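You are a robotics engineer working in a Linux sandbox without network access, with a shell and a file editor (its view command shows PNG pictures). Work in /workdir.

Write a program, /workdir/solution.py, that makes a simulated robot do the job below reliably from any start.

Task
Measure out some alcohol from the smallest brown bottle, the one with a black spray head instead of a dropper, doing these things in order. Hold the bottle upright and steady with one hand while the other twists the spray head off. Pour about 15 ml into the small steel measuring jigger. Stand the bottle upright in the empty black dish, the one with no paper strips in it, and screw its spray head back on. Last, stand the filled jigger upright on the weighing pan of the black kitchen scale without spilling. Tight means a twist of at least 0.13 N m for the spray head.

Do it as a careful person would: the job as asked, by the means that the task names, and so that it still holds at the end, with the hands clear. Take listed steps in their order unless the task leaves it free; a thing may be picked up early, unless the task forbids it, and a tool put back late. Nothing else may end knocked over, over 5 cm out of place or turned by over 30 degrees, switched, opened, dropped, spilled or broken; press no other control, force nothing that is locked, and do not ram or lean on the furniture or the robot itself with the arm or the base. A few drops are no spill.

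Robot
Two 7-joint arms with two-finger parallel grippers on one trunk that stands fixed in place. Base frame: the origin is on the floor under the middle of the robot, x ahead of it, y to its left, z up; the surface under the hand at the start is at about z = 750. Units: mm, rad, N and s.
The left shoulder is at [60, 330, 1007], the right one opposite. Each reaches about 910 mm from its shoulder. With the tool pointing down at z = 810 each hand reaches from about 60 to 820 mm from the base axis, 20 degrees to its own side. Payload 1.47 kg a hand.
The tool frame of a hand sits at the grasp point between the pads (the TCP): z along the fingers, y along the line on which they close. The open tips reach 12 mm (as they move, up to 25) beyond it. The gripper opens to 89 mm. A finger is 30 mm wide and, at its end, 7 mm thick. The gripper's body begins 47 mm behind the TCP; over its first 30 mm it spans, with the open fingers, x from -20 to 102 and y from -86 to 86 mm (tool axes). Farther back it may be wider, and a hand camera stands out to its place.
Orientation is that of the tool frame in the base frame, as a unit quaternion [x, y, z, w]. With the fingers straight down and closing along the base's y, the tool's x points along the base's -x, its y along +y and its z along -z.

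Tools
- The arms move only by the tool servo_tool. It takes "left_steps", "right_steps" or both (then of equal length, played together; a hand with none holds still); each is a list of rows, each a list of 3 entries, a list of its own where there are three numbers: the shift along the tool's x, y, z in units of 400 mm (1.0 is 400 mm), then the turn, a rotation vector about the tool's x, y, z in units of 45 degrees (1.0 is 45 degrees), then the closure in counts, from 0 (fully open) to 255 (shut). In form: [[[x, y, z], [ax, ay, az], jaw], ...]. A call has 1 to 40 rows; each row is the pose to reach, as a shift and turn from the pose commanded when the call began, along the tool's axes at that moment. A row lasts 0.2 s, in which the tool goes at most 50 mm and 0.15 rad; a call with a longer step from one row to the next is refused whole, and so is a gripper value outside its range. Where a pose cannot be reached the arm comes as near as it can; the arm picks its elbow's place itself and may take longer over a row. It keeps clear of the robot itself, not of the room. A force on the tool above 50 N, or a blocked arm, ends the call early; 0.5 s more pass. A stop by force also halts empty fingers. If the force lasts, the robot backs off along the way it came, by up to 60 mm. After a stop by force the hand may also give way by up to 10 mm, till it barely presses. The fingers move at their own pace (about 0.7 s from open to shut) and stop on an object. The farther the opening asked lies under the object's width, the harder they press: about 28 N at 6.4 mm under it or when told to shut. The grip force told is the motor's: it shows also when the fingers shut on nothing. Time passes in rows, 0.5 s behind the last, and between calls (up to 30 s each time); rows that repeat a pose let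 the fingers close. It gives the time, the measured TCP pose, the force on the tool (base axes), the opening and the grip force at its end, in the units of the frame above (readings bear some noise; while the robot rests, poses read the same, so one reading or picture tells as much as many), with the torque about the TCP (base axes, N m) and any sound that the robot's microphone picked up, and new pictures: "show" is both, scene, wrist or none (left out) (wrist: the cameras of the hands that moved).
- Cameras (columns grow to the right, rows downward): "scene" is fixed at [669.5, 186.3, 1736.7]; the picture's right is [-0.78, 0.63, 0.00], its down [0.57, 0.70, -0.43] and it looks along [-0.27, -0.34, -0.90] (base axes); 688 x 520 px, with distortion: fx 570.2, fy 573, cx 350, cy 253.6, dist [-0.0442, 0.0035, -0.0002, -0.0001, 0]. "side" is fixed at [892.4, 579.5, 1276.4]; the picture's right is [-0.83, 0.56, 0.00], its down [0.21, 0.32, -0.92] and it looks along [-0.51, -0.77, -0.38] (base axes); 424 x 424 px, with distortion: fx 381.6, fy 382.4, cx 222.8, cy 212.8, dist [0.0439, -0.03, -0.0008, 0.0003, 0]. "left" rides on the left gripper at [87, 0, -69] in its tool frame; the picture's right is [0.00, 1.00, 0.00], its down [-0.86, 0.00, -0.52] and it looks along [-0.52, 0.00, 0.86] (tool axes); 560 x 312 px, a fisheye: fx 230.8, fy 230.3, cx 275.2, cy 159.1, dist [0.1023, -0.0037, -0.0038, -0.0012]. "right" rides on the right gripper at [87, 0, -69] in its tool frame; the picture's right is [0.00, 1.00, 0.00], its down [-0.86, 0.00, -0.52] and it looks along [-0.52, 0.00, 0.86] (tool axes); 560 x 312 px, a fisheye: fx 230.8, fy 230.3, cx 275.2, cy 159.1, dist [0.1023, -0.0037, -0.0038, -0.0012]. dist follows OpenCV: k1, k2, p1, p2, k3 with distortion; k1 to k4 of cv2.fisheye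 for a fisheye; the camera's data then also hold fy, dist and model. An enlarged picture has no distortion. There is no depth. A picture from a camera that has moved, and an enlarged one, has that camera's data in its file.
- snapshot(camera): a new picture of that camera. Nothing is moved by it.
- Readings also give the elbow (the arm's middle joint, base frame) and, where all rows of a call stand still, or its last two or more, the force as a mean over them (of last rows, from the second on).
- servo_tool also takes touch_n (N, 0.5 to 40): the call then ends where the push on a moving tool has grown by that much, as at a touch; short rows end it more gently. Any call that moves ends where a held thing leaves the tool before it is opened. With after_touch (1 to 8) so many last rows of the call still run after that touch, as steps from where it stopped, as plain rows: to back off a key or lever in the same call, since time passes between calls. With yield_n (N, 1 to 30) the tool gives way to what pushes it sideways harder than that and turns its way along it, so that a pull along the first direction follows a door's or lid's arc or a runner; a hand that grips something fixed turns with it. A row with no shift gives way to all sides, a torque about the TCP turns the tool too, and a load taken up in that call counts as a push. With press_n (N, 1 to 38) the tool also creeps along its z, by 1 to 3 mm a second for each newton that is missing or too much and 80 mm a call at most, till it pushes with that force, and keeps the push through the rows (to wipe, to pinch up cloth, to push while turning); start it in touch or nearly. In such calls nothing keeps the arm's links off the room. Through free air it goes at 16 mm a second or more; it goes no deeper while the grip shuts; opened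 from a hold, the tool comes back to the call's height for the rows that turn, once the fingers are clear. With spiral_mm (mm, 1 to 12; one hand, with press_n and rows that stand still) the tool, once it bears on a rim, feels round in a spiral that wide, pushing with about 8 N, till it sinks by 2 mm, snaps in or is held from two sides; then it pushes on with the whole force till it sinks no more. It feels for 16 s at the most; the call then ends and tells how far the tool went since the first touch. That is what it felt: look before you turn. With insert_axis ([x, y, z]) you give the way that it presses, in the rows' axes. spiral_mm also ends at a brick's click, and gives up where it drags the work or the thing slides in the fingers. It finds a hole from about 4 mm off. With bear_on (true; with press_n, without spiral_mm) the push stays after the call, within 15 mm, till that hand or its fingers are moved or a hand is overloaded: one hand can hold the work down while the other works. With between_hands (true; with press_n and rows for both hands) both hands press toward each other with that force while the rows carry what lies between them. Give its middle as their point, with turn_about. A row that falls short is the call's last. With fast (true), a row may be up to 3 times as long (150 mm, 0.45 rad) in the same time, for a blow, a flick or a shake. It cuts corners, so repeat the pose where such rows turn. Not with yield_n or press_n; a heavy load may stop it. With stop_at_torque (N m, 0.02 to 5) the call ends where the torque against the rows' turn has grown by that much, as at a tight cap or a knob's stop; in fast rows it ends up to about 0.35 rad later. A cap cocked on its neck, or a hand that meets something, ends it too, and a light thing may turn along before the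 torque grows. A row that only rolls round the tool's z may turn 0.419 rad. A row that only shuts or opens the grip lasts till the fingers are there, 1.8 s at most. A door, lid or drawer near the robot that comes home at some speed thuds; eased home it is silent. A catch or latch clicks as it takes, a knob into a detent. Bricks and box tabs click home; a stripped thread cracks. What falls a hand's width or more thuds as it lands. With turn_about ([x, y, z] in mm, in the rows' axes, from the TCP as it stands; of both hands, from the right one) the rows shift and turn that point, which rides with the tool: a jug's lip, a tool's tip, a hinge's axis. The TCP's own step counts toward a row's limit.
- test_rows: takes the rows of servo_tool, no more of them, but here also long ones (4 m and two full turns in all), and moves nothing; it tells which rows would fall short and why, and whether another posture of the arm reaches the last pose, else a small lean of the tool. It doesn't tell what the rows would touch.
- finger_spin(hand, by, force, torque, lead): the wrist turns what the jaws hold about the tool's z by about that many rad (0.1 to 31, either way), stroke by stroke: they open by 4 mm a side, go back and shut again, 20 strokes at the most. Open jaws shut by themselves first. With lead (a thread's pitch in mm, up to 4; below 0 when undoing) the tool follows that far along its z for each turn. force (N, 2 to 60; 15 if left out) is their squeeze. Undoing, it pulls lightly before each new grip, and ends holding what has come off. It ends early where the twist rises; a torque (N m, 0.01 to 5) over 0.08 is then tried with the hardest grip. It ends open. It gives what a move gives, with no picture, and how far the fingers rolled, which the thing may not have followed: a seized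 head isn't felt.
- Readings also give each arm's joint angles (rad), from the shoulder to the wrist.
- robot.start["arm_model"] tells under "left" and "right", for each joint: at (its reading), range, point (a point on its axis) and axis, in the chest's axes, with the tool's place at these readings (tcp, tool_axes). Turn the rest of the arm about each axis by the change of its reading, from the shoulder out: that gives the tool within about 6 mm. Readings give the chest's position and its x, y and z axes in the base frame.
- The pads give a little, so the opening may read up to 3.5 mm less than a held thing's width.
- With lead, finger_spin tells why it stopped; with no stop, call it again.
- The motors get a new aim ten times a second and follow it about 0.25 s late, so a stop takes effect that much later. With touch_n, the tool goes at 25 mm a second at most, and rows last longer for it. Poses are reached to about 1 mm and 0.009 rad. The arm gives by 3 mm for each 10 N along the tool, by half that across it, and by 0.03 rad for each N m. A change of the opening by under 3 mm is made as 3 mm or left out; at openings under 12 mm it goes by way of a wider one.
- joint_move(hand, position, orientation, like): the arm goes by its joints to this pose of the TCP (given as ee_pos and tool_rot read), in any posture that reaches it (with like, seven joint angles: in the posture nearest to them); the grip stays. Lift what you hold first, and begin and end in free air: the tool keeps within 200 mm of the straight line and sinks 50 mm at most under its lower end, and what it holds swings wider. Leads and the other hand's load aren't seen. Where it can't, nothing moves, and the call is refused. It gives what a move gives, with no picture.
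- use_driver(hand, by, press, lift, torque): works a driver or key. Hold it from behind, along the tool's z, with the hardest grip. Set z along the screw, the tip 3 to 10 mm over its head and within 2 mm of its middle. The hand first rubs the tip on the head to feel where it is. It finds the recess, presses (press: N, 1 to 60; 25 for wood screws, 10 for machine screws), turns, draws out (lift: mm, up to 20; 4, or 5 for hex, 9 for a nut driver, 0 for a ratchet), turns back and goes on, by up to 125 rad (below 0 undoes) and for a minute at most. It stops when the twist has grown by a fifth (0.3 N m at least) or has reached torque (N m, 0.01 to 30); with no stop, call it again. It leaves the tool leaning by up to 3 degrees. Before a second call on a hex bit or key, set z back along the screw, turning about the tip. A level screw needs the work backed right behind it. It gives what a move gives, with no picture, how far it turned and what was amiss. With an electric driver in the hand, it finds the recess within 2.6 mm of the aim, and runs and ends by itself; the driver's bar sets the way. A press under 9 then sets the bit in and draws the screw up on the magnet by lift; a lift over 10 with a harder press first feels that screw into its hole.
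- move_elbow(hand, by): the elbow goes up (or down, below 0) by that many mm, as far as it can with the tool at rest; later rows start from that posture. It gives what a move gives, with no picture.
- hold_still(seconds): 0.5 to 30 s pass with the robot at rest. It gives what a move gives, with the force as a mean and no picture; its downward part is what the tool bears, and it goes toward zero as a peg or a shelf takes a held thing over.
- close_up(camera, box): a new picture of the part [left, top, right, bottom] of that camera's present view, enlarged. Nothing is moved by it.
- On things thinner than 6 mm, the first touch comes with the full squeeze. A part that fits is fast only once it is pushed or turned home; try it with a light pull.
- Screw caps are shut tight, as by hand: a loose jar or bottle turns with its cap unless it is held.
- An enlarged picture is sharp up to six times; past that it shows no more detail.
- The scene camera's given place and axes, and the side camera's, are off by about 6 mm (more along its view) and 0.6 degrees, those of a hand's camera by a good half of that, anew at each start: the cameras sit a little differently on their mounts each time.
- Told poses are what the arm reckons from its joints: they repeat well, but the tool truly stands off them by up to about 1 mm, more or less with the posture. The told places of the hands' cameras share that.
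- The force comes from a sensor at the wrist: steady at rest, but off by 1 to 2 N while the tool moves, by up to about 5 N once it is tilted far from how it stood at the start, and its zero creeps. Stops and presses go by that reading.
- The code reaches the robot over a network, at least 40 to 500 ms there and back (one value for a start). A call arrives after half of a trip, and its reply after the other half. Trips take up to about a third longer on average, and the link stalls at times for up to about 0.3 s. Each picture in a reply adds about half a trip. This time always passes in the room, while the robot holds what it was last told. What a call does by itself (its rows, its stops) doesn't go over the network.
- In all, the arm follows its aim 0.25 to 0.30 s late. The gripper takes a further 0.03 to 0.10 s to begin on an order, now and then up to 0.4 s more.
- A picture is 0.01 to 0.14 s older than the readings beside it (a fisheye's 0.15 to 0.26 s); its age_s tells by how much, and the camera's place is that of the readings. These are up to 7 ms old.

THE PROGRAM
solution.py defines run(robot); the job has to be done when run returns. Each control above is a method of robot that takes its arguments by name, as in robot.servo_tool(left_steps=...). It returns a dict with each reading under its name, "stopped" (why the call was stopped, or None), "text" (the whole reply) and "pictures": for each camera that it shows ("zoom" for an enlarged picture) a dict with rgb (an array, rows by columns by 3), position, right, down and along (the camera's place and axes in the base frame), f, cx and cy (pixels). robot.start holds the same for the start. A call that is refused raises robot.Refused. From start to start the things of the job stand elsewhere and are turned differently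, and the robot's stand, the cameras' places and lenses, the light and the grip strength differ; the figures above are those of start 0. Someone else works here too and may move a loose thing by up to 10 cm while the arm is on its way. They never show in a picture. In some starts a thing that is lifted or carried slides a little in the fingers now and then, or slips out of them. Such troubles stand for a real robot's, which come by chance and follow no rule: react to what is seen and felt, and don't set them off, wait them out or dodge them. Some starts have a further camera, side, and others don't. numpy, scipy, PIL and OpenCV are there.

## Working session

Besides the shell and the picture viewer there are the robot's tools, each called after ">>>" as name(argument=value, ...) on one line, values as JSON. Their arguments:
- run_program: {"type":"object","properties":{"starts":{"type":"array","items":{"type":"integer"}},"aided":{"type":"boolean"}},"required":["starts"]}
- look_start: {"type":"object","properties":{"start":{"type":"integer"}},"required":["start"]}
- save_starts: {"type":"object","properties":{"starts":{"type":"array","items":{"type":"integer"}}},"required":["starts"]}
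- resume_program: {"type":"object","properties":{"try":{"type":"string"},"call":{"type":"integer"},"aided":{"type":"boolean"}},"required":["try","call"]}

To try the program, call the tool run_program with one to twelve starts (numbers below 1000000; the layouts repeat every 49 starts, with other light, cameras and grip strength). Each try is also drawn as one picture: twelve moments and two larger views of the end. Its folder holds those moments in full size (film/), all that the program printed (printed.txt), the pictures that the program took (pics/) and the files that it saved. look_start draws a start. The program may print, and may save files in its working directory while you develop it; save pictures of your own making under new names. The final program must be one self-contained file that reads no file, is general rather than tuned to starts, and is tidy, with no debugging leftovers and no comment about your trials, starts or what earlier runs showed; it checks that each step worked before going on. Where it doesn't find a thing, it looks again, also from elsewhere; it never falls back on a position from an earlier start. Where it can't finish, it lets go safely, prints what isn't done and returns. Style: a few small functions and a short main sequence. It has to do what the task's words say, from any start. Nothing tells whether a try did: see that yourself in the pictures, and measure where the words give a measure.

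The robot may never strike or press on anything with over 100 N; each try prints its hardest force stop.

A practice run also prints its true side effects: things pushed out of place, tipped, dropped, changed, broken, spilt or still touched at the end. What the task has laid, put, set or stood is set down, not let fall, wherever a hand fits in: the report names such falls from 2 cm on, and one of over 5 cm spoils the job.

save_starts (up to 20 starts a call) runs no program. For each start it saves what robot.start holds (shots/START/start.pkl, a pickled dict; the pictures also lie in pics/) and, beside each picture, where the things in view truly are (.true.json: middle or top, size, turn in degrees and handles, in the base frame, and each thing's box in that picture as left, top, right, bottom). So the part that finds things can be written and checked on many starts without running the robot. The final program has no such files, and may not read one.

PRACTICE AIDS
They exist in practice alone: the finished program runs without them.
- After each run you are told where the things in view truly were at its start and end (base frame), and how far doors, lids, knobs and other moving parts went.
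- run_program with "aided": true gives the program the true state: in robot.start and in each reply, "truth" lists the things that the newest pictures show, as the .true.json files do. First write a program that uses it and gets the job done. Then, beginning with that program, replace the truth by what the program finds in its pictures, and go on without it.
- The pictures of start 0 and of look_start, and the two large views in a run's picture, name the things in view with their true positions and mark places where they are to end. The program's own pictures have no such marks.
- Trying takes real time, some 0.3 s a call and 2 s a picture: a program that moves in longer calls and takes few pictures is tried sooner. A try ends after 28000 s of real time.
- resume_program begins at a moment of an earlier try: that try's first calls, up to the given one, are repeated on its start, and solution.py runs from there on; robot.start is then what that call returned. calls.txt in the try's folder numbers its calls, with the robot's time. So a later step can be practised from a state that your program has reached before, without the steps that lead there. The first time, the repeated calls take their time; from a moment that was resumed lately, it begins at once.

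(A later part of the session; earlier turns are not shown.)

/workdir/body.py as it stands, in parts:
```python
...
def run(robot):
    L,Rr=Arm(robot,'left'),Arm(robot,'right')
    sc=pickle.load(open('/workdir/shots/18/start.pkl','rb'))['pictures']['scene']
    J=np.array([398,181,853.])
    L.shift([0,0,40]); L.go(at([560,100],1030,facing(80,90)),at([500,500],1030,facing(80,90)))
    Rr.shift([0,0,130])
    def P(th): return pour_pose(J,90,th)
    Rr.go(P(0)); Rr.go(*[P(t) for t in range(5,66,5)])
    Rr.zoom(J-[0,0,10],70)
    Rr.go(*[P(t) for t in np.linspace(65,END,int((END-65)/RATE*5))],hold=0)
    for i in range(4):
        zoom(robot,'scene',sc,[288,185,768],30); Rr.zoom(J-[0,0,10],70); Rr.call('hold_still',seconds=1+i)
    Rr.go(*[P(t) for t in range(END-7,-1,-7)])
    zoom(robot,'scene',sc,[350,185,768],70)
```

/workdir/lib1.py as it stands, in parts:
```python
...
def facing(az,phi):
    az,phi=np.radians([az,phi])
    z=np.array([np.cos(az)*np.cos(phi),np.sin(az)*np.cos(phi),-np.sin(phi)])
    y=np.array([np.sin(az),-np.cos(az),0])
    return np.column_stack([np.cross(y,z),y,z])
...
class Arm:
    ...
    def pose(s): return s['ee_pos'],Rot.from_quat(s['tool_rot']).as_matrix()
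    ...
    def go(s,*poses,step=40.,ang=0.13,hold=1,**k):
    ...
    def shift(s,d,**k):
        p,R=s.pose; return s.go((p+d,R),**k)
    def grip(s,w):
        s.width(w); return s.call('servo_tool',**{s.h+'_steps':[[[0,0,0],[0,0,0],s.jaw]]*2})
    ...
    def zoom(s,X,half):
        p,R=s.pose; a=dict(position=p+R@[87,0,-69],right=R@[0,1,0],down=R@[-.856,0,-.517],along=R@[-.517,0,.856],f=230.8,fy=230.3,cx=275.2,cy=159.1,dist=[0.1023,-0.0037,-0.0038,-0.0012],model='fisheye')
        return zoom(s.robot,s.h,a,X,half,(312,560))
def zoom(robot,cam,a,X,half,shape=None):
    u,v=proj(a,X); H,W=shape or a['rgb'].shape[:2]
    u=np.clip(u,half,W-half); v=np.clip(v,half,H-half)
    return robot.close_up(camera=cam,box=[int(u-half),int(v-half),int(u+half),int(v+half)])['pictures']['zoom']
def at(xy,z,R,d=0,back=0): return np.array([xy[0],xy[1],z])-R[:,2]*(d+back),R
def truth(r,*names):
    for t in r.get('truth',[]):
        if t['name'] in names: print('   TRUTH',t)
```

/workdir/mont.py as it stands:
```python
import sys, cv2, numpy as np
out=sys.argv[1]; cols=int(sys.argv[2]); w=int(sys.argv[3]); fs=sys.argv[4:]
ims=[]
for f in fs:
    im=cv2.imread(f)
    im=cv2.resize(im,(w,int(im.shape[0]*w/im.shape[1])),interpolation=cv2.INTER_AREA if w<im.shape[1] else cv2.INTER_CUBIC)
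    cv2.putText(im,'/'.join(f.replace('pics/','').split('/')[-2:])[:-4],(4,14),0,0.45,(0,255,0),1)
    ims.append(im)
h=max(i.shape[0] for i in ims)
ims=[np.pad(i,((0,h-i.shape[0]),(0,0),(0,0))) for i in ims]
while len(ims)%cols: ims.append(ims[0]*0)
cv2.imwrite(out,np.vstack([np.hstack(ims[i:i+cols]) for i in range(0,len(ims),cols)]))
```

>>> resume_program(try="008_start18", call=79, aided=true)

```text
start 18: the program ran to its end; ended at 175 s after 21 calls; force stops 0; side effects: spray is still touched; spray/cap is still touched; picture: runs/011_start18/film.png
truly, at the start (base frame, mm): spray bottle middle [725.0, -94.0, 790.0], turned -50.0 degrees; jigger middle [723.0, 147.0, 793.0], turned -90.0 degrees; empty dish middle [365.0, -169.0, 765.0], turned 89.0 degrees; kitchen scale pan top [388.0, 180.0, 768.0], turned -90.0 degrees; kitchen scale middle [370.0, 180.0, 759.0], turned -90.0 degrees; kitchen scale tare button middle [284.0, 125.0, 769.0], slid to -0.0 (shut 0.0, open 2.0); record card middle [598.0, 164.0, 751.0], turned -88.0 degrees
truly, at the end (base frame, mm): spray bottle middle [397.0, 178.0, 898.0], turned -5.0 degrees; jigger middle [398.0, 181.0, 811.0], turned -140.0 degrees; empty dish middle [365.0, -169.0, 765.0], turned 89.0 degrees; kitchen scale pan top [388.0, 180.0, 768.0], turned -90.0 degrees; spray button middle [499.0, 499.0, 1042.0], slid to -0.0 (shut 0.0, open 4.0); spray head middle [499.0, 499.0, 989.0], turned 10.0 degrees; kitchen scale middle [370.0, 180.0, 759.0], turned -90.0 degrees; kitchen scale tare button middle [284.0, 125.0, 769.0], slid to -0.0 (shut 0.0, open 2.0); record card middle [598.0, 164.0, 751.0], turned -88.0 degrees; used glove middle [591.0, 448.0, 764.0];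 paper straw middle [611.0, 329.0, 756.0], turned 177.0 degrees; scent menu middle [620.0, 447.0, 751.0], turned -88.0 degrees; instruction card middle [635.0, 313.0, 752.0], turned -90.0 degrees; scent menu middle [640.0, 320.0, 751.0], turned -91.0 degrees; metal sheet middle [633.0, 374.0, 750.0], turned -89.0 degrees; paper straw middle [695.0, 66.0, 754.0], turned -92.0 degrees
truly, parts that move: kitchen scale tare button slides from 0 (shut) to 2 (open) mm: -0 at the start, -0 to -0 on the way, -0 at the end; spray button slides from 0 (shut) to 4 (open) mm: -0 at the start, -0 to -0 on the way, -0 at the end
t 135.2 l servo_ [ 539.5 -120.   970.2] F [-0.3  0.  -0.2] T [ 0.   -0.04  0.02] w 22.0 27.9 q [-1.96 -0.87  2.27  0.97  0.63  1.53  1.89] 
t 139.7 l servo_ [ 498.1  499.8 1029.6] F [-0.6 -0.1  0. ] T [ 0.02 -0.1   0.01] w 22.0 27.7 q [-1.93  0.35  1.75  1.89 -0.36  1.33  1.31] 
    SHORT [-1.9 -0.2 -0.4] 0.005
t 141.5 r servo_ [ 538.6 -128.1  921.3] F [-2.7  0.4  1.8] T [-0.44 -0.02 -0.36] w 37.2 27.6 q [ 0.75  0.39 -0.84  2.24  1.68  1.52 -2.48] 
t 144.5 r servo_ [397.9 172.2 899.3] F [-2.4  0.2  1.8] T [-0.42 -0.08 -0.32] w 37.2 27.7 q [ 1.23  0.4  -0.51  2.2   2.15  1.08 -2.52] 
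t 148.1 r servo_ [399.2 145.3 880.4] F [-0.4 -0.3 -0.7] T [ 0.03 -0.04 -0.01] w 37.2 27.7 q [ 1.59  0.5  -0.77  1.83  0.58  0.88 -1.03] 
t 154.7 r servo_ [397.3 147.4 883.3] F [ 0.1 -0.2 -1.4] T [0.03 0.01 0.  ] w 37.2 27.5 q [ 1.54  0.76 -0.79  1.4   0.39  1.35 -0.83] 
t 157.3 r hold_s [397.2 147.4 883.4] F [ 0.2 -0.2 -1.4] T [ 0.03  0.02 -0.01] w 37.2 27.5 q [ 1.54  0.76 -0.79  1.4   0.39  1.35 -0.83] 
t 160.9 r hold_s [397.2 147.4 883.4] F [ 0.1 -0.2 -1.4] T [ 0.02  0.01 -0.01] w 37.2 27.8 q [ 1.54  0.76 -0.79  1.4   0.39  1.35 -0.83] 
t 165.4 r hold_s [397.2 147.4 883.4] F [ 0.2 -0.1 -1.5] T [0.01 0.02 0.  ] w 37.2 27.2 q [ 1.54  0.76 -0.79  1.4   0.39  1.35 -0.83] 
t 171.0 r hold_s [397.2 147.4 883.4] F [ 0.2 -0.2 -1.4] T [0.02 0.03 0.  ] w 37.2 27.7 q [ 1.54  0.76 -0.79  1.4   0.39  1.35 -0.83] 
t 174.3 r servo_ [398.4 170.2 900. ] F [-2.5  0.   1.6] T [-0.37 -0.1  -0.32] w 37.2 27.4 q [ 1.18  0.36 -0.44  2.19  2.09  0.99 -2.49]
```

```bash
cd /workdir; python3 mont.py v/a.jpg 5 380 $(ls runs/011_start18/pics/*zoom.png | tail -10)
```

```text
(no output)
```

View /workdir/v/a.jpg

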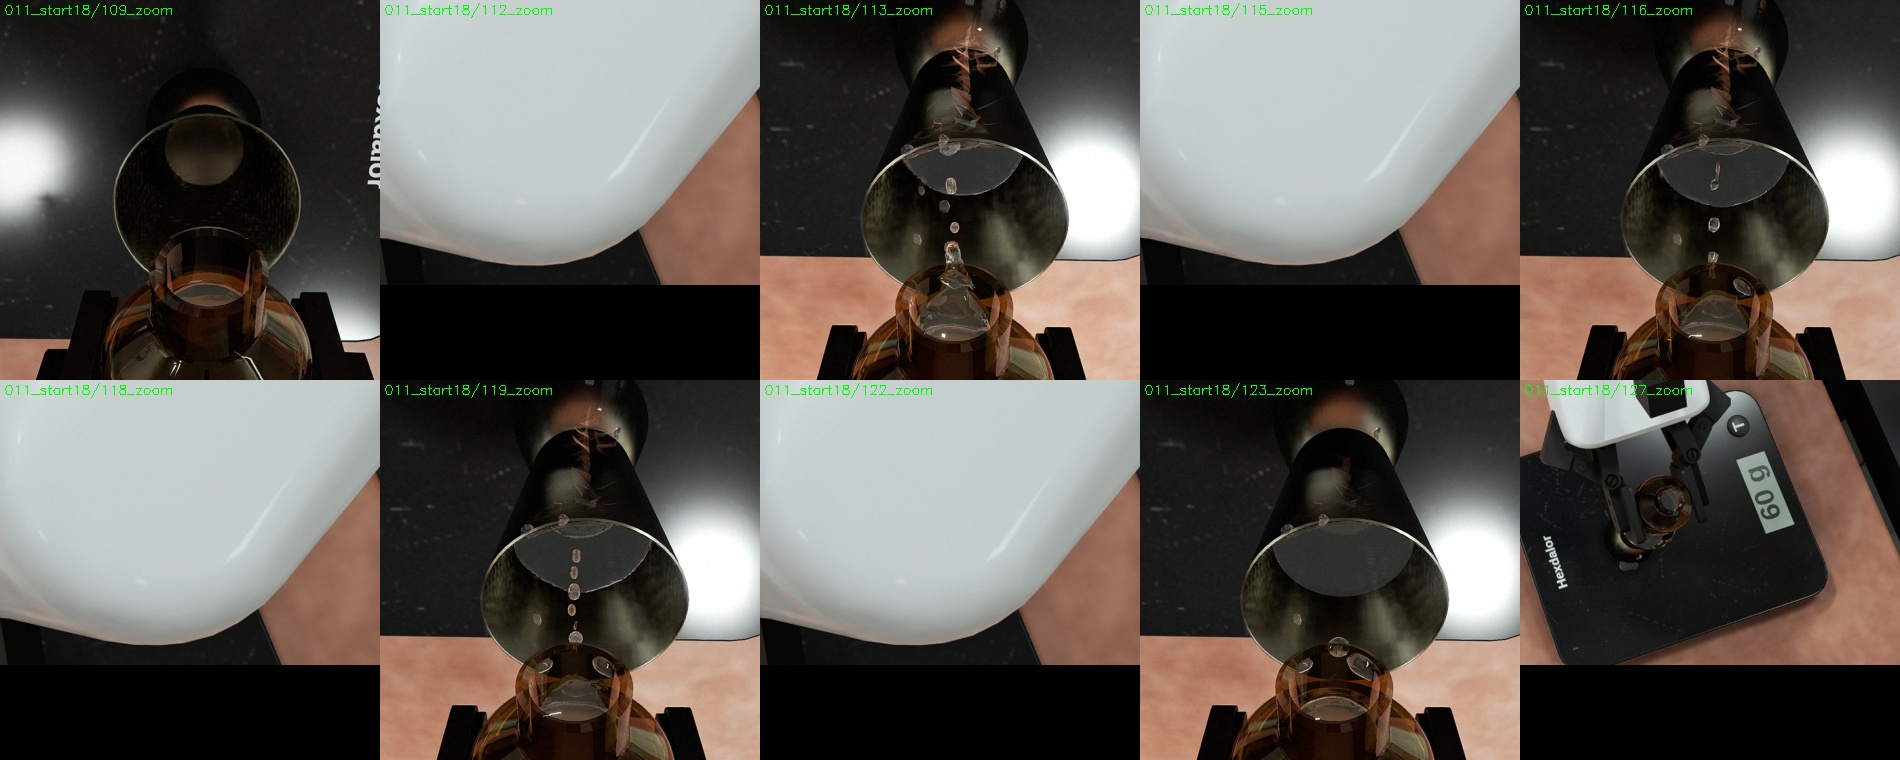

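```bash
cd /workdir
python3 - <<'E'
s=open('body.py').read()
s=s[:s.index("    Rr.zoom(J-[0,0,10],70)")].replace("LIP=5","LIP=2")
s+='''    for th in np.arange(70,86,1.5):
        Rr.go(P(th),ang=0.02,hold=0); Rr.zoom(J-[0,0,10],60); Rr.zoom(J-[0,0,10],60)
    Rr.go(*[P(t) for t in range(77,-1,-7)])
    zoom(robot,'scene',sc,[350,185,768],70)
    D=np.array([365,-169.]); R=facing(90,15)
    Rr.shift([0,-100,0]); Rr.go(at(D,850,R,8),at(D,804,R,8)); Rr.go(at(D,792,R,8),touch_n=3,step=2); truth(Rr.r,'spray bottle')
    L.go(at([450,100],1030,facing(90,90)),at(D,990,facing(90,90)),at(D,938,facing(90,90)))
    L.zoom([*D,845],45); Rr.zoom([*D,848],70); truth(L.r,'spray head')
'''
open('body.py','w').write(s)
E
cat lib1.py body.py > solution.py
```

```text
(no output)
```

>>> resume_program(try="008_start18", call=79, aided=true)

```text
start 18: the program ran to its end; ended at 187 s after 46 calls; force stops 0; side effects: spray is still touched; spray/cap is still touched; picture: runs/012_start18/film.png
truly, at the start (base frame, mm): spray bottle middle [725.0, -94.0, 790.0], turned -50.0 degrees; jigger middle [723.0, 147.0, 793.0], turned -90.0 degrees; empty dish middle [365.0, -169.0, 765.0], turned 89.0 degrees; kitchen scale pan top [388.0, 180.0, 768.0], turned -90.0 degrees; kitchen scale middle [370.0, 180.0, 759.0], turned -90.0 degrees; kitchen scale tare button middle [284.0, 125.0, 769.0], slid to -0.0 (shut 0.0, open 2.0); record card middle [598.0, 164.0, 751.0], turned -88.0 degrees
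truly, at the end (base frame, mm): spray bottle middle [366.0, -169.0, 795.0], turned -5.0 degrees; jigger middle [398.0, 181.0, 811.0], turned -140.0 degrees; empty dish middle [365.0, -169.0, 765.0], turned 89.0 degrees; kitchen scale pan top [388.0, 180.0, 768.0], turned -90.0 degrees; spray button middle [364.0, -170.0, 951.0], slid to -0.0 (shut 0.0, open 4.0); spray head middle [364.0, -170.0, 898.0], turned 20.0 degrees; kitchen scale tare button middle [284.0, 125.0, 769.0], slid to -0.0 (shut 0.0, open 2.0); kitchen scale middle [370.0, 180.0, 759.0], turned -90.0 degrees; candle jar middle [689.0, -351.0, 798.0], turned -20.0 degrees; metal sheet middle [629.0, -438.0, 751.0], turned -93.0 degrees; scent strip middle [733.0, -249.0, 783.0], turned -120.0 degrees; scent strip middle [762.0, -253.0, 779.0], turned -100.0 degrees; dish with the black cherry strip middle [768.0, -211.0, 765.0], turned -90.0 degrees; paper straw middle [695.0, 66.0, 754.0], turned -92.0 degrees; record card middle [598.0, 164.0, 751.0], turned -88.0 degrees; scent strip middle [775.0, -255.0, 780.0], turned -97.0 degrees
truly, parts that move: kitchen scale tare button slides from 0 (shut) to 2 (open) mm: -0 at the start, -0 to -0 on the way, -0 at the end; spray button slides from 0 (shut) to 4 (open) mm: -0 at the start, -0 to -0 on the way, -0 at the end
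0.  ] w 37.2 27.3 q [ 1.59  0.57 -0.78  1.71  0.49  1.03 -0.94] 
t 155.9 r servo_ [397.4 142.7 880.3] F [-0.1 -0.3 -1.1] T [ 0.05 -0.02  0.  ] w 37.2 27.8 q [ 1.59  0.59 -0.79  1.68  0.47  1.07 -0.91] 
t 157.9 r servo_ [398.8 142.8 879.6] F [ 0.  -0.1 -1.3] T [ 0.04 -0.01  0.  ] w 37.2 27.6 q [ 1.57  0.61 -0.78  1.65  0.46  1.1  -0.91] 
t 159.8 r servo_ [398.1 142.7 881.2] F [ 0.  -0.3 -1.3] T [0.06 0.01 0.  ] w 37.2 27.5 q [ 1.58  0.62 -0.79  1.63  0.44  1.12 -0.89] 
t 161.8 r servo_ [398.  142.4 880.1] F [ 0.  -0.1 -1.5] T [0.02 0.   0.  ] w 37.2 27.5 q [ 1.59  0.65 -0.81  1.59  0.45  1.17 -0.89] 
t 163.9 r servo_ [398.1 143.6 882.2] F [-0.2 -0.3 -1.4] T [ 0.05 -0.03  0.  ] w 37.2 27.7 q [ 1.58  0.66 -0.81  1.57  0.43  1.19 -0.88] 
t 165.9 r servo_ [397.6 143.4 881.2] F [ 0.1 -0.2 -1.4] T [0.04 0.01 0.  ] w 37.2 27.7 q [ 1.58  0.69 -0.81  1.53  0.42  1.23 -0.86] 
t 167.9 r servo_ [397.8 144.2 882.5] F [ 0.1 -0.2 -1.4] T [0.04 0.02 0.  ] w 37.2 27.3 q [ 1.57  0.7  -0.8   1.5   0.41  1.26 -0.85] 
t 169.8 r servo_ [397.5 143.6 881.8] F [ 0.  -0.1 -1.3] T [0.02 0.01 0.  ] w 37.2 27.5 q [ 1.56  0.72 -0.8   1.47  0.4   1.29 -0.85] 
t 174.3 r servo_ [398.4 168.3 899.8] F [-2.6  0.1  1.8] T [-0.41 -0.07 -0.35] w 37.2 27.5 q [ 1.19  0.39 -0.48  2.21  2.14  1.08 -2.53] 
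t 176.2 r servo_ [398.5  68.3 900.1] F [-2.4  0.3  2. ] T [-0.44 -0.07 -0.32] w 37.2 27.7 q [ 1.07  0.23 -0.56  2.42  1.95  1.19 -2.59] 
t 179.1 r servo_ [ 365.7 -176.5  806. ] F [-2.3  0.3  1.8] T [-0.42 -0.07 -0.3 ] w 37.2 27.7 q [ 0.6   0.53 -0.81  2.56  1.46  1.71 -3.  ] 
t 181.3 r servo_ [ 366.2 -176.3  796.2] F [-2.6  0.4  2.9] T [-0.39 -0.09 -0.34] w 37.2 27.2 q [ 0.58  0.57 -0.79  2.55  1.48  1.71 -3.01] stopped in row 7 (right hand): the force on the tool changed by as much as was asked; the commanded pose now lies on the row's line, as far along as the tool got ('stopped in row 7 (right hand)', "the force on the tool changed by as much as was asked; the commanded pose now lies on the row's line, as far along as the tool got")
    SHORT [1.2  0.43 2.13] 0.007
   TRUTH {'name': 'spray bottle', 'centre': [366.0, -169.0, 795.0], 'size': [38.0, 38.0, 80.0], 'yaw': -5.0, 'tilt': 0, 'foot_top_z': [755.0, 835.0]}
t 186.5 l servo_ [ 364.4 -169.5  937.5] F [-0.5 -0.2 -0.2] T [ 0.04 -0.07  0.01] w 22.0 28.4 q [-1.63 -0.48  2.53  1.58  0.29  1.18  2.41] 
   TRUTH {'name': 'spray head', 'centre': [364.0, -170.0, 898.0], 'size': [22.0, 22.0, 82.0], 'yaw': 20.0, 'tilt': 0, 'foot_top_z': [856.0, 939.0]}
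```

```bash
cd /workdir; python3 mont.py v/a.jpg 7 270 $(ls runs/012_start18/pics/*zoom.png | tail -25 | awk 'NR%2==0 || NR>22'); tail -1 runs/012_start18/calls.txt
```

```text
125 187.1 s close_up
```

View /workdir/v/a.jpg

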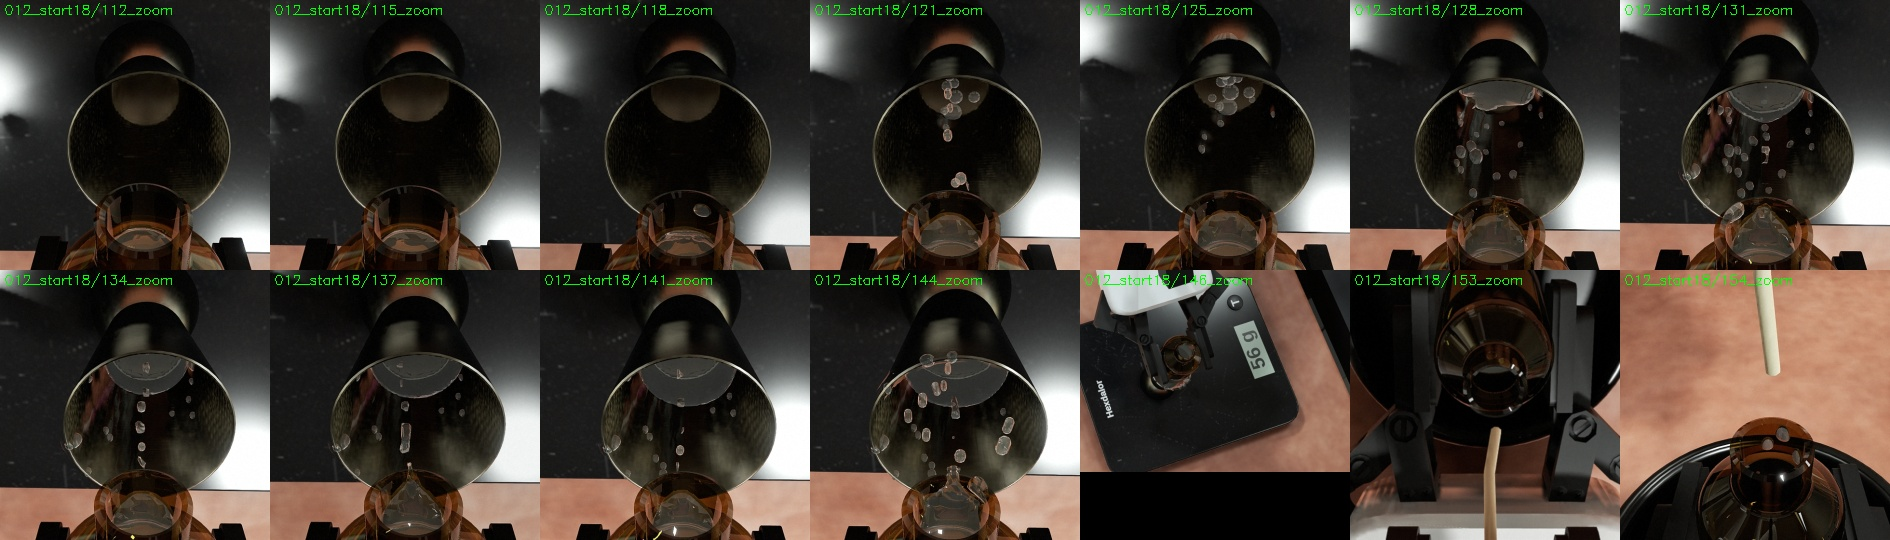

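```bash
cd /workdir && ls && cat lib1.py && cat body.py
```

```text
ana.py
body.py
lib0.py
lib1.py
mont.py
pics
runs
shots
solution.py
start0
v
import numpy as np, cv2, json, pickle
from scipy.spatial.transform import Rotation as Rot
np.set_printoptions(precision=2,suppress=True,linewidth=170)
UP=np.array([0,0,1.]); TABLE=750.
def proj(p, X):
    X=np.asarray(X,float)
    R=np.array([p['right'],p['down'],p['along']]); c=(X.reshape(-1,3)-p['position'])@R.T
    K=np.array([[p['f'],0,p['cx']],[0,p.get('fy',p['f']),p['cy']],[0,0,1]])
    if p.get('model')=='fisheye':
        o=cv2.fisheye.projectPoints(c.reshape(-1,1,3),np.zeros(3),np.zeros(3),K,np.array(p['dist'],float))[0]
    else: o=cv2.projectPoints(c.reshape(-1,1,3),np.zeros(3),np.zeros(3),K,np.array(p.get('dist',[0,0,0,0,0]),float))[0]
    return o.reshape(X.shape[:-1]+(2,))
def turn(v): return Rot.from_rotvec(v).as_matrix()
def facing(az,phi):
    az,phi=np.radians([az,phi])
    z=np.array([np.cos(az)*np.cos(phi),np.sin(az)*np.cos(phi),-np.sin(phi)])
    y=np.array([np.sin(az),-np.cos(az),0])
    return np.column_stack([np.cross(y,z),y,z])
def between(a,b,step=40.,ang=0.13):
    rv=Rot.from_matrix(b[1]@a[1].T).as_rotvec(); d=b[0]-a[0]
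    n=max(1,int(np.ceil(max(np.linalg.norm(d)/step,np.linalg.norm(rv)/ang))))
    return [(a[0]+d*i/n,turn(rv*i/n)@a[1]) for i in range(1,n+1)]
class Kin:
    def __init__(s,start,h):
        m=start['arm_model'][h]; c=np.array(start['chest position'])
        s.at=np.array(m['at']); s.lo,s.hi=np.array(m['range']).T
        s.pt=np.array(m['point'])+c; s.ax=np.array(m['axis']); s.ax/=np.linalg.norm(s.ax,axis=1)[:,None]
        s.K=np.cross(np.eye(3)[None],s.ax[:,None]); s.KK=s.K@s.K
        s.tcp=np.array(m['tcp'])+c; s.R=Rot.from_matrix(np.array(m['tool_axes']).T).as_matrix()
    def fk(s,q):
        a=(np.atleast_2d(q)-s.at)[...,None,None]
        Q=np.eye(3)+np.sin(a)*s.K+(1-np.cos(a))*s.KK
        R=np.tile(np.eye(3),(len(a),1,1)); t=np.zeros((len(a),3)); P=[];A=[]
        for i in range(7):
            P.append(R@s.pt[i]+t); A.append(R@s.ax[i]); R=R@Q[:,i]; t=P[-1]-R@s.pt[i]
        return R@s.tcp+t,R@s.R,np.stack(P,1),np.stack(A,1)
    def ik(s,pose,q,n):
        for it in range(n+1):
            p0,R0,P,A=s.fk(q)
            e=np.hstack([(pose[0]-p0)/300,Rot.from_matrix(pose[1]@R0.transpose(0,2,1)).as_rotvec()])
            if it==n: return q,np.linalg.norm(e,axis=1),P
            Jt=np.concatenate([np.cross(A,p0[:,None]-P)/300,A],2)
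            d=(Jt@np.linalg.solve(Jt.transpose(0,2,1)@Jt+1e-3*np.eye(6),e[...,None]))[...,0]
            q=np.clip(q+d*np.minimum(1,0.4/(1e-9+np.abs(d).max(1,keepdims=True))),s.lo,s.hi)
    def rate(s,q,poses):
        """follow; returns worst margin and final q"""
        m=np.full(len(q),1.0); log=[]
        for a,b in zip([poses[0]]+poses,poses):
            for pose in between(a,b):
                q1,e,P=s.ik(pose,q,3)
                terms=[np.minimum(q1-s.lo,s.hi-q1).min(1)/0.4,(P[:,5,2]-TABLE-60)/80,(P[:,3,2]-TABLE-120)/80,(0.004-e)*400,(0.45-np.abs(q1-q).max(1))/0.2]
                m=np.minimum(m,np.min(terms,0)); q=q1
        return m,q
    def postures(s,pose,n=120):
        q=np.random.default_rng(0).uniform(s.lo,s.hi,(n,7))*0.8
        q,e,P=s.ik(pose,q,40)
        return q[e<1e-3]
class Arm:
    def __init__(s,robot,h):
        s.robot=robot; s.h=h; s.k=Kin(robot.start if 'arm_model' in robot.start else pickle.load(open('/workdir/shots/18/start.pkl','rb')),h); s.r=robot.start
        s.jaw=0 if s.r[h+'_gripper_force']<5 else 255
    def __getitem__(s,k): return np.array(s.r[s.h+'_'+k])
    @property
    def pose(s): return s['ee_pos'],Rot.from_quat(s['tool_rot']).as_matrix()
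    def call(s,name,**k):
        s.r=getattr(s.robot,name)(**k); r=s.r
        print('t',r['t'],s.h[0],name[:6],s['ee_pos'],'F',s['ft_force'],'T',s['wrist_torque'],'w',s['opening'],s['gripper_force'],'q',s['joint angles'],r['stopped'] or '',*[l for l in r['text'].split('\n') if l.split(':')[0] not in r],*[(k,r[k]) for k in r if k not in s.robot.start and 'mean' not in k and 'allow' not in k])
        return r
    def width(s,w): s.jaw=float(np.clip((88.8-w)/88.8*255,0,255))
    def go(s,*poses,step=40.,ang=0.13,hold=1,**k):
        way=[]; a=s.pose
        for b in poses: way+=between(a,b,step,ang); a=b
        way+=[a]*hold
        for i in range(0,len(way),40):
            p0,R0=s.pose
            rows=[[(R0.T@(p-p0)/400).tolist(),(Rot.from_matrix(R0.T@R).as_rotvec()/(np.pi/4)).tolist(),s.jaw] for p,R in way[i:i+40]]
            r=s.call('servo_tool',**{s.h+'_steps':rows},**k)
            if r['stopped']: break
        p,R=s.pose; e=np.linalg.norm(p-a[0]),Rot.from_matrix(R.T@a[1]).magnitude()
        if e[0]>1.5 or e[1]>0.015: print('    SHORT',p-a[0],round(e[1],3))
        return r
    def shift(s,d,**k):
        p,R=s.pose; return s.go((p+d,R),**k)
    def grip(s,w):
        s.width(w); return s.call('servo_tool',**{s.h+'_steps':[[[0,0,0],[0,0,0],s.jaw]]*2})
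    def enter(s,poses):
        q=s.k.postures(poses[0]); m,_=s.k.rate(q,poses)
        i=np.argmax(m-0.05*np.linalg.norm(q-s['joint angles'],axis=1)); print('   plan',round(m[i],2),q[i])
        s.call('joint_move',hand=s.h,position=poses[0][0].tolist(),orientation=Rot.from_matrix(poses[0][1]).as_quat().tolist(),like=q[i].tolist())
    def zoom(s,X,half):
        p,R=s.pose; a=dict(position=p+R@[87,0,-69],right=R@[0,1,0],down=R@[-.856,0,-.517],along=R@[-.517,0,.856],f=230.8,fy=230.3,cx=275.2,cy=159.1,dist=[0.1023,-0.0037,-0.0038,-0.0012],model='fisheye')
        return zoom(s.robot,s.h,a,X,half,(312,560))
def zoom(robot,cam,a,X,half,shape=None):
    u,v=proj(a,X); H,W=shape or a['rgb'].shape[:2]
    u=np.clip(u,half,W-half); v=np.clip(v,half,H-half)
    return robot.close_up(camera=cam,box=[int(u-half),int(v-half),int(u+half),int(v+half)])['pictures']['zoom']
def at(xy,z,R,d=0,back=0): return np.array([xy[0],xy[1],z])-R[:,2]*(d+back),R
def truth(r,*names):
    for t in r.get('truth',[]):
        if t['name'] in names: print('   TRUTH',t)
LIP=2; RATE=4; END=87
def pour_pose(J,az,th,h=40,d=8):
    R0=facing(az,15); hd=np.array([np.cos(np.radians(az)),np.sin(np.radians(az)),0]); t=np.radians(th)
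    Q=turn(np.cross(UP,hd)*t)
    pts=[(0,2.3),(14,2.3),(24,12),(80,12),(80,-26)]
    o=np.vstack([np.linspace(a,b,30) for a,b in zip(pts,pts[1:])])
    hh=-o[:,0]*np.sin(t)+o[:,1]*np.cos(t); vv=-o[:,0]*np.cos(t)-o[:,1]*np.sin(t)
    up=4-vv[hh>-24-LIP].min()
    lip0=R0[:,2]*d+UP*(80-h)+hd*6.75
    return J+UP*up+hd*LIP-Q@lip0,Q@R0
def run(robot):
    L,Rr=Arm(robot,'left'),Arm(robot,'right')
    sc=pickle.load(open('/workdir/shots/18/start.pkl','rb'))['pictures']['scene']
    J=np.array([398,181,853.])
    L.shift([0,0,40]); L.go(at([560,100],1030,facing(80,90)),at([500,500],1030,facing(80,90)))
    Rr.shift([0,0,130])
    def P(th): return pour_pose(J,90,th)
    Rr.go(P(0)); Rr.go(*[P(t) for t in range(5,66,5)])
    for th in np.arange(70,86,1.5):
        Rr.go(P(th),ang=0.02,hold=0); Rr.zoom(J-[0,0,10],60); Rr.zoom(J-[0,0,10],60)
    Rr.go(*[P(t) for t in range(77,-1,-7)])
    zoom(robot,'scene',sc,[350,185,768],70)
    D=np.array([365,-169.]); R=facing(90,15)
    Rr.shift([0,-100,0]); Rr.go(at(D,850,R,8),at(D,804,R,8)); Rr.go(at(D,792,R,8),touch_n=3,step=2); truth(Rr.r,'spray bottle')
    L.go(at([450,100],1030,facing(90,90)),at(D,990,facing(90,90)),at(D,938,facing(90,90)))
    L.zoom([*D,845],45); Rr.zoom([*D,848],70); truth(L.r,'spray head')
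```

```bash
cd /workdir && ls runs && tail -8 runs/012_start18/printed.txt && tail -8 runs/012_start18/calls.txt && ls runs/012_start18/pics | tail -8 && cat mont.py
```

```text
003_start0
004_start0
005_start0
006_start18
007_start18
008_start18
009_start18
010_start18
011_start18
012_start18
t 174.3 r servo_ [398.4 168.3 899.8] F [-2.6  0.1  1.8] T [-0.41 -0.07 -0.35] w 37.2 27.5 q [ 1.19  0.39 -0.48  2.21  2.14  1.08 -2.53] 
t 176.2 r servo_ [398.5  68.3 900.1] F [-2.4  0.3  2. ] T [-0.44 -0.07 -0.32] w 37.2 27.7 q [ 1.07  0.23 -0.56  2.42  1.95  1.19 -2.59] 
t 179.1 r servo_ [ 365.7 -176.5  806. ] F [-2.3  0.3  1.8] T [-0.42 -0.07 -0.3 ] w 37.2 27.7 q [ 0.6   0.53 -0.81  2.56  1.46  1.71 -3.  ] 
t 181.3 r servo_ [ 366.2 -176.3  796.2] F [-2.6  0.4  2.9] T [-0.39 -0.09 -0.34] w 37.2 27.2 q [ 0.58  0.57 -0.79  2.55  1.48  1.71 -3.01] stopped in row 7 (right hand): the force on the tool changed by as much as was asked; the commanded pose now lies on the row's line, as far along as the tool got ('stopped in row 7 (right hand)', "the force on the tool changed by as much as was asked; the commanded pose now lies on the row's line, as far along as the tool got")
    SHORT [1.2  0.43 2.13] 0.007
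   TRUTH {'name': 'spray bottle', 'centre': [366.0, -169.0, 795.0], 'size': [38.0, 38.0, 80.0], 'yaw': -5.0, 'tilt': 0, 'foot_top_z': [755.0, 835.0]}
t 186.5 l servo_ [ 364.4 -169.5  937.5] F [-0.5 -0.2 -0.2] T [ 0.04 -0.07  0.01] w 22.0 28.4 q [-1.63 -0.48  2.53  1.58  0.29  1.18  2.41] 
   TRUTH {'name': 'spray head', 'centre': [364.0, -170.0, 898.0], 'size': [22.0, 22.0, 82.0], 'yaw': 20.0, 'tilt': 0, 'foot_top_z': [856.0, 939.0]}
118 174.3 s servo_tool
119 174.5 s close_up
120 176.2 s servo_tool
121 179.1 s servo_tool
122 181.3 s servo_tool
123 186.5 s servo_tool
124 186.7 s close_up
125 187.1 s close_up
144_zoom.json
144_zoom.png
146_zoom.json
146_zoom.png
153_zoom.json
153_zoom.png
154_zoom.json
154_zoom.png
import sys, cv2, numpy as np
out=sys.argv[1]; cols=int(sys.argv[2]); w=int(sys.argv[3]); fs=sys.argv[4:]
ims=[]
for f in fs:
    im=cv2.imread(f)
    im=cv2.resize(im,(w,int(im.shape[0]*w/im.shape[1])),interpolation=cv2.INTER_AREA if w<im.shape[1] else cv2.INTER_CUBIC)
    cv2.putText(im,'/'.join(f.replace('pics/','').split('/')[-2:])[:-4],(4,14),0,0.45,(0,255,0),1)
    ims.append(im)
h=max(i.shape[0] for i in ims)
ims=[np.pad(i,((0,h-i.shape[0]),(0,0),(0,0))) for i in ims]
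while len(ims)%cols: ims.append(ims[0]*0)
cv2.imwrite(out,np.vstack([np.hstack(ims[i:i+cols]) for i in range(0,len(ims),cols)]))
```

```bash
cd /workdir && python mont.py v/a.png 2 560 runs/012_start18/pics/153_zoom.png runs/012_start18/pics/154_zoom.png
```

```text
(no output)
```

View /workdir/v/a.png

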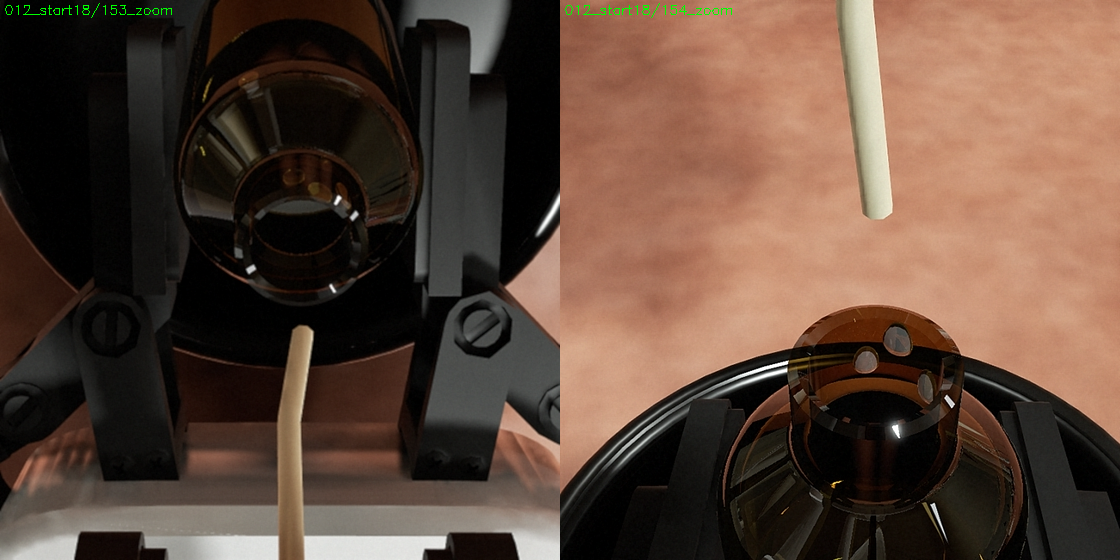

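View /workdir/start0/pics/000_scene.png

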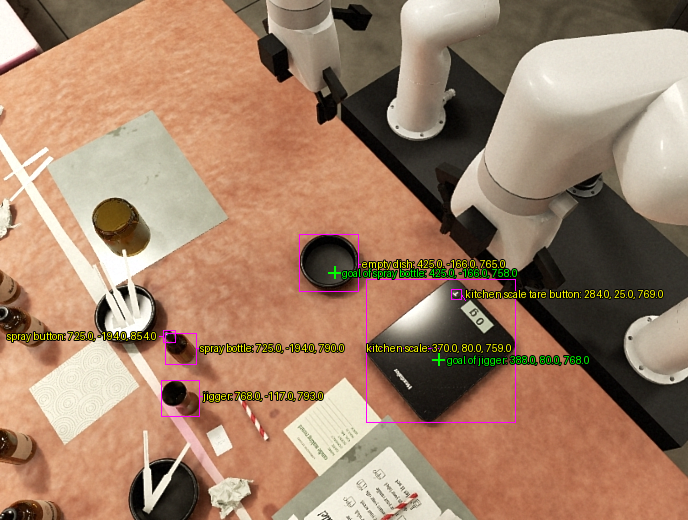

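```bash
cd /workdir && cat > body.py <<'EOF'
def run(robot):
    L,Rr=Arm(robot,'left'),Arm(robot,'right')
    D=np.array([365.8,-169.]); az=90
    L.go(at(D,925,facing(az,90)),step=5); L.go(at(D,870,facing(az,90)),step=10,touch_n=4); truth(L.r,'spray head','spray bottle')
    L.go(at(D,862,facing(az+35,90)))
    L.go(at(D,846,facing(az+35,90)),step=1.5,touch_n=3); truth(L.r,'spray head','spray bottle')
    Rr.zoom([*D,835],70)
    for i in range(9):
        z=L.pose[0][2]
        r=L.go(at(D,z-0.7,facing(az-35,90)),stop_at_torque=0.2,ang=0.13); truth(L.r,'spray head','spray bottle')
        if r['stopped']: break
        z=L.pose[0][2]
        L.grip(30); L.go(at(D,z,facing(az+35,90)),ang=0.15); L.grip(0)
    Rr.zoom([*D,835],70)
    L.grip(40); L.shift([0,0,60]); Rr.grip(60); truth(Rr.r,'spray head','spray bottle')
EOF
cat lib1.py body.py > solution.py
```

```text
(no output)
```

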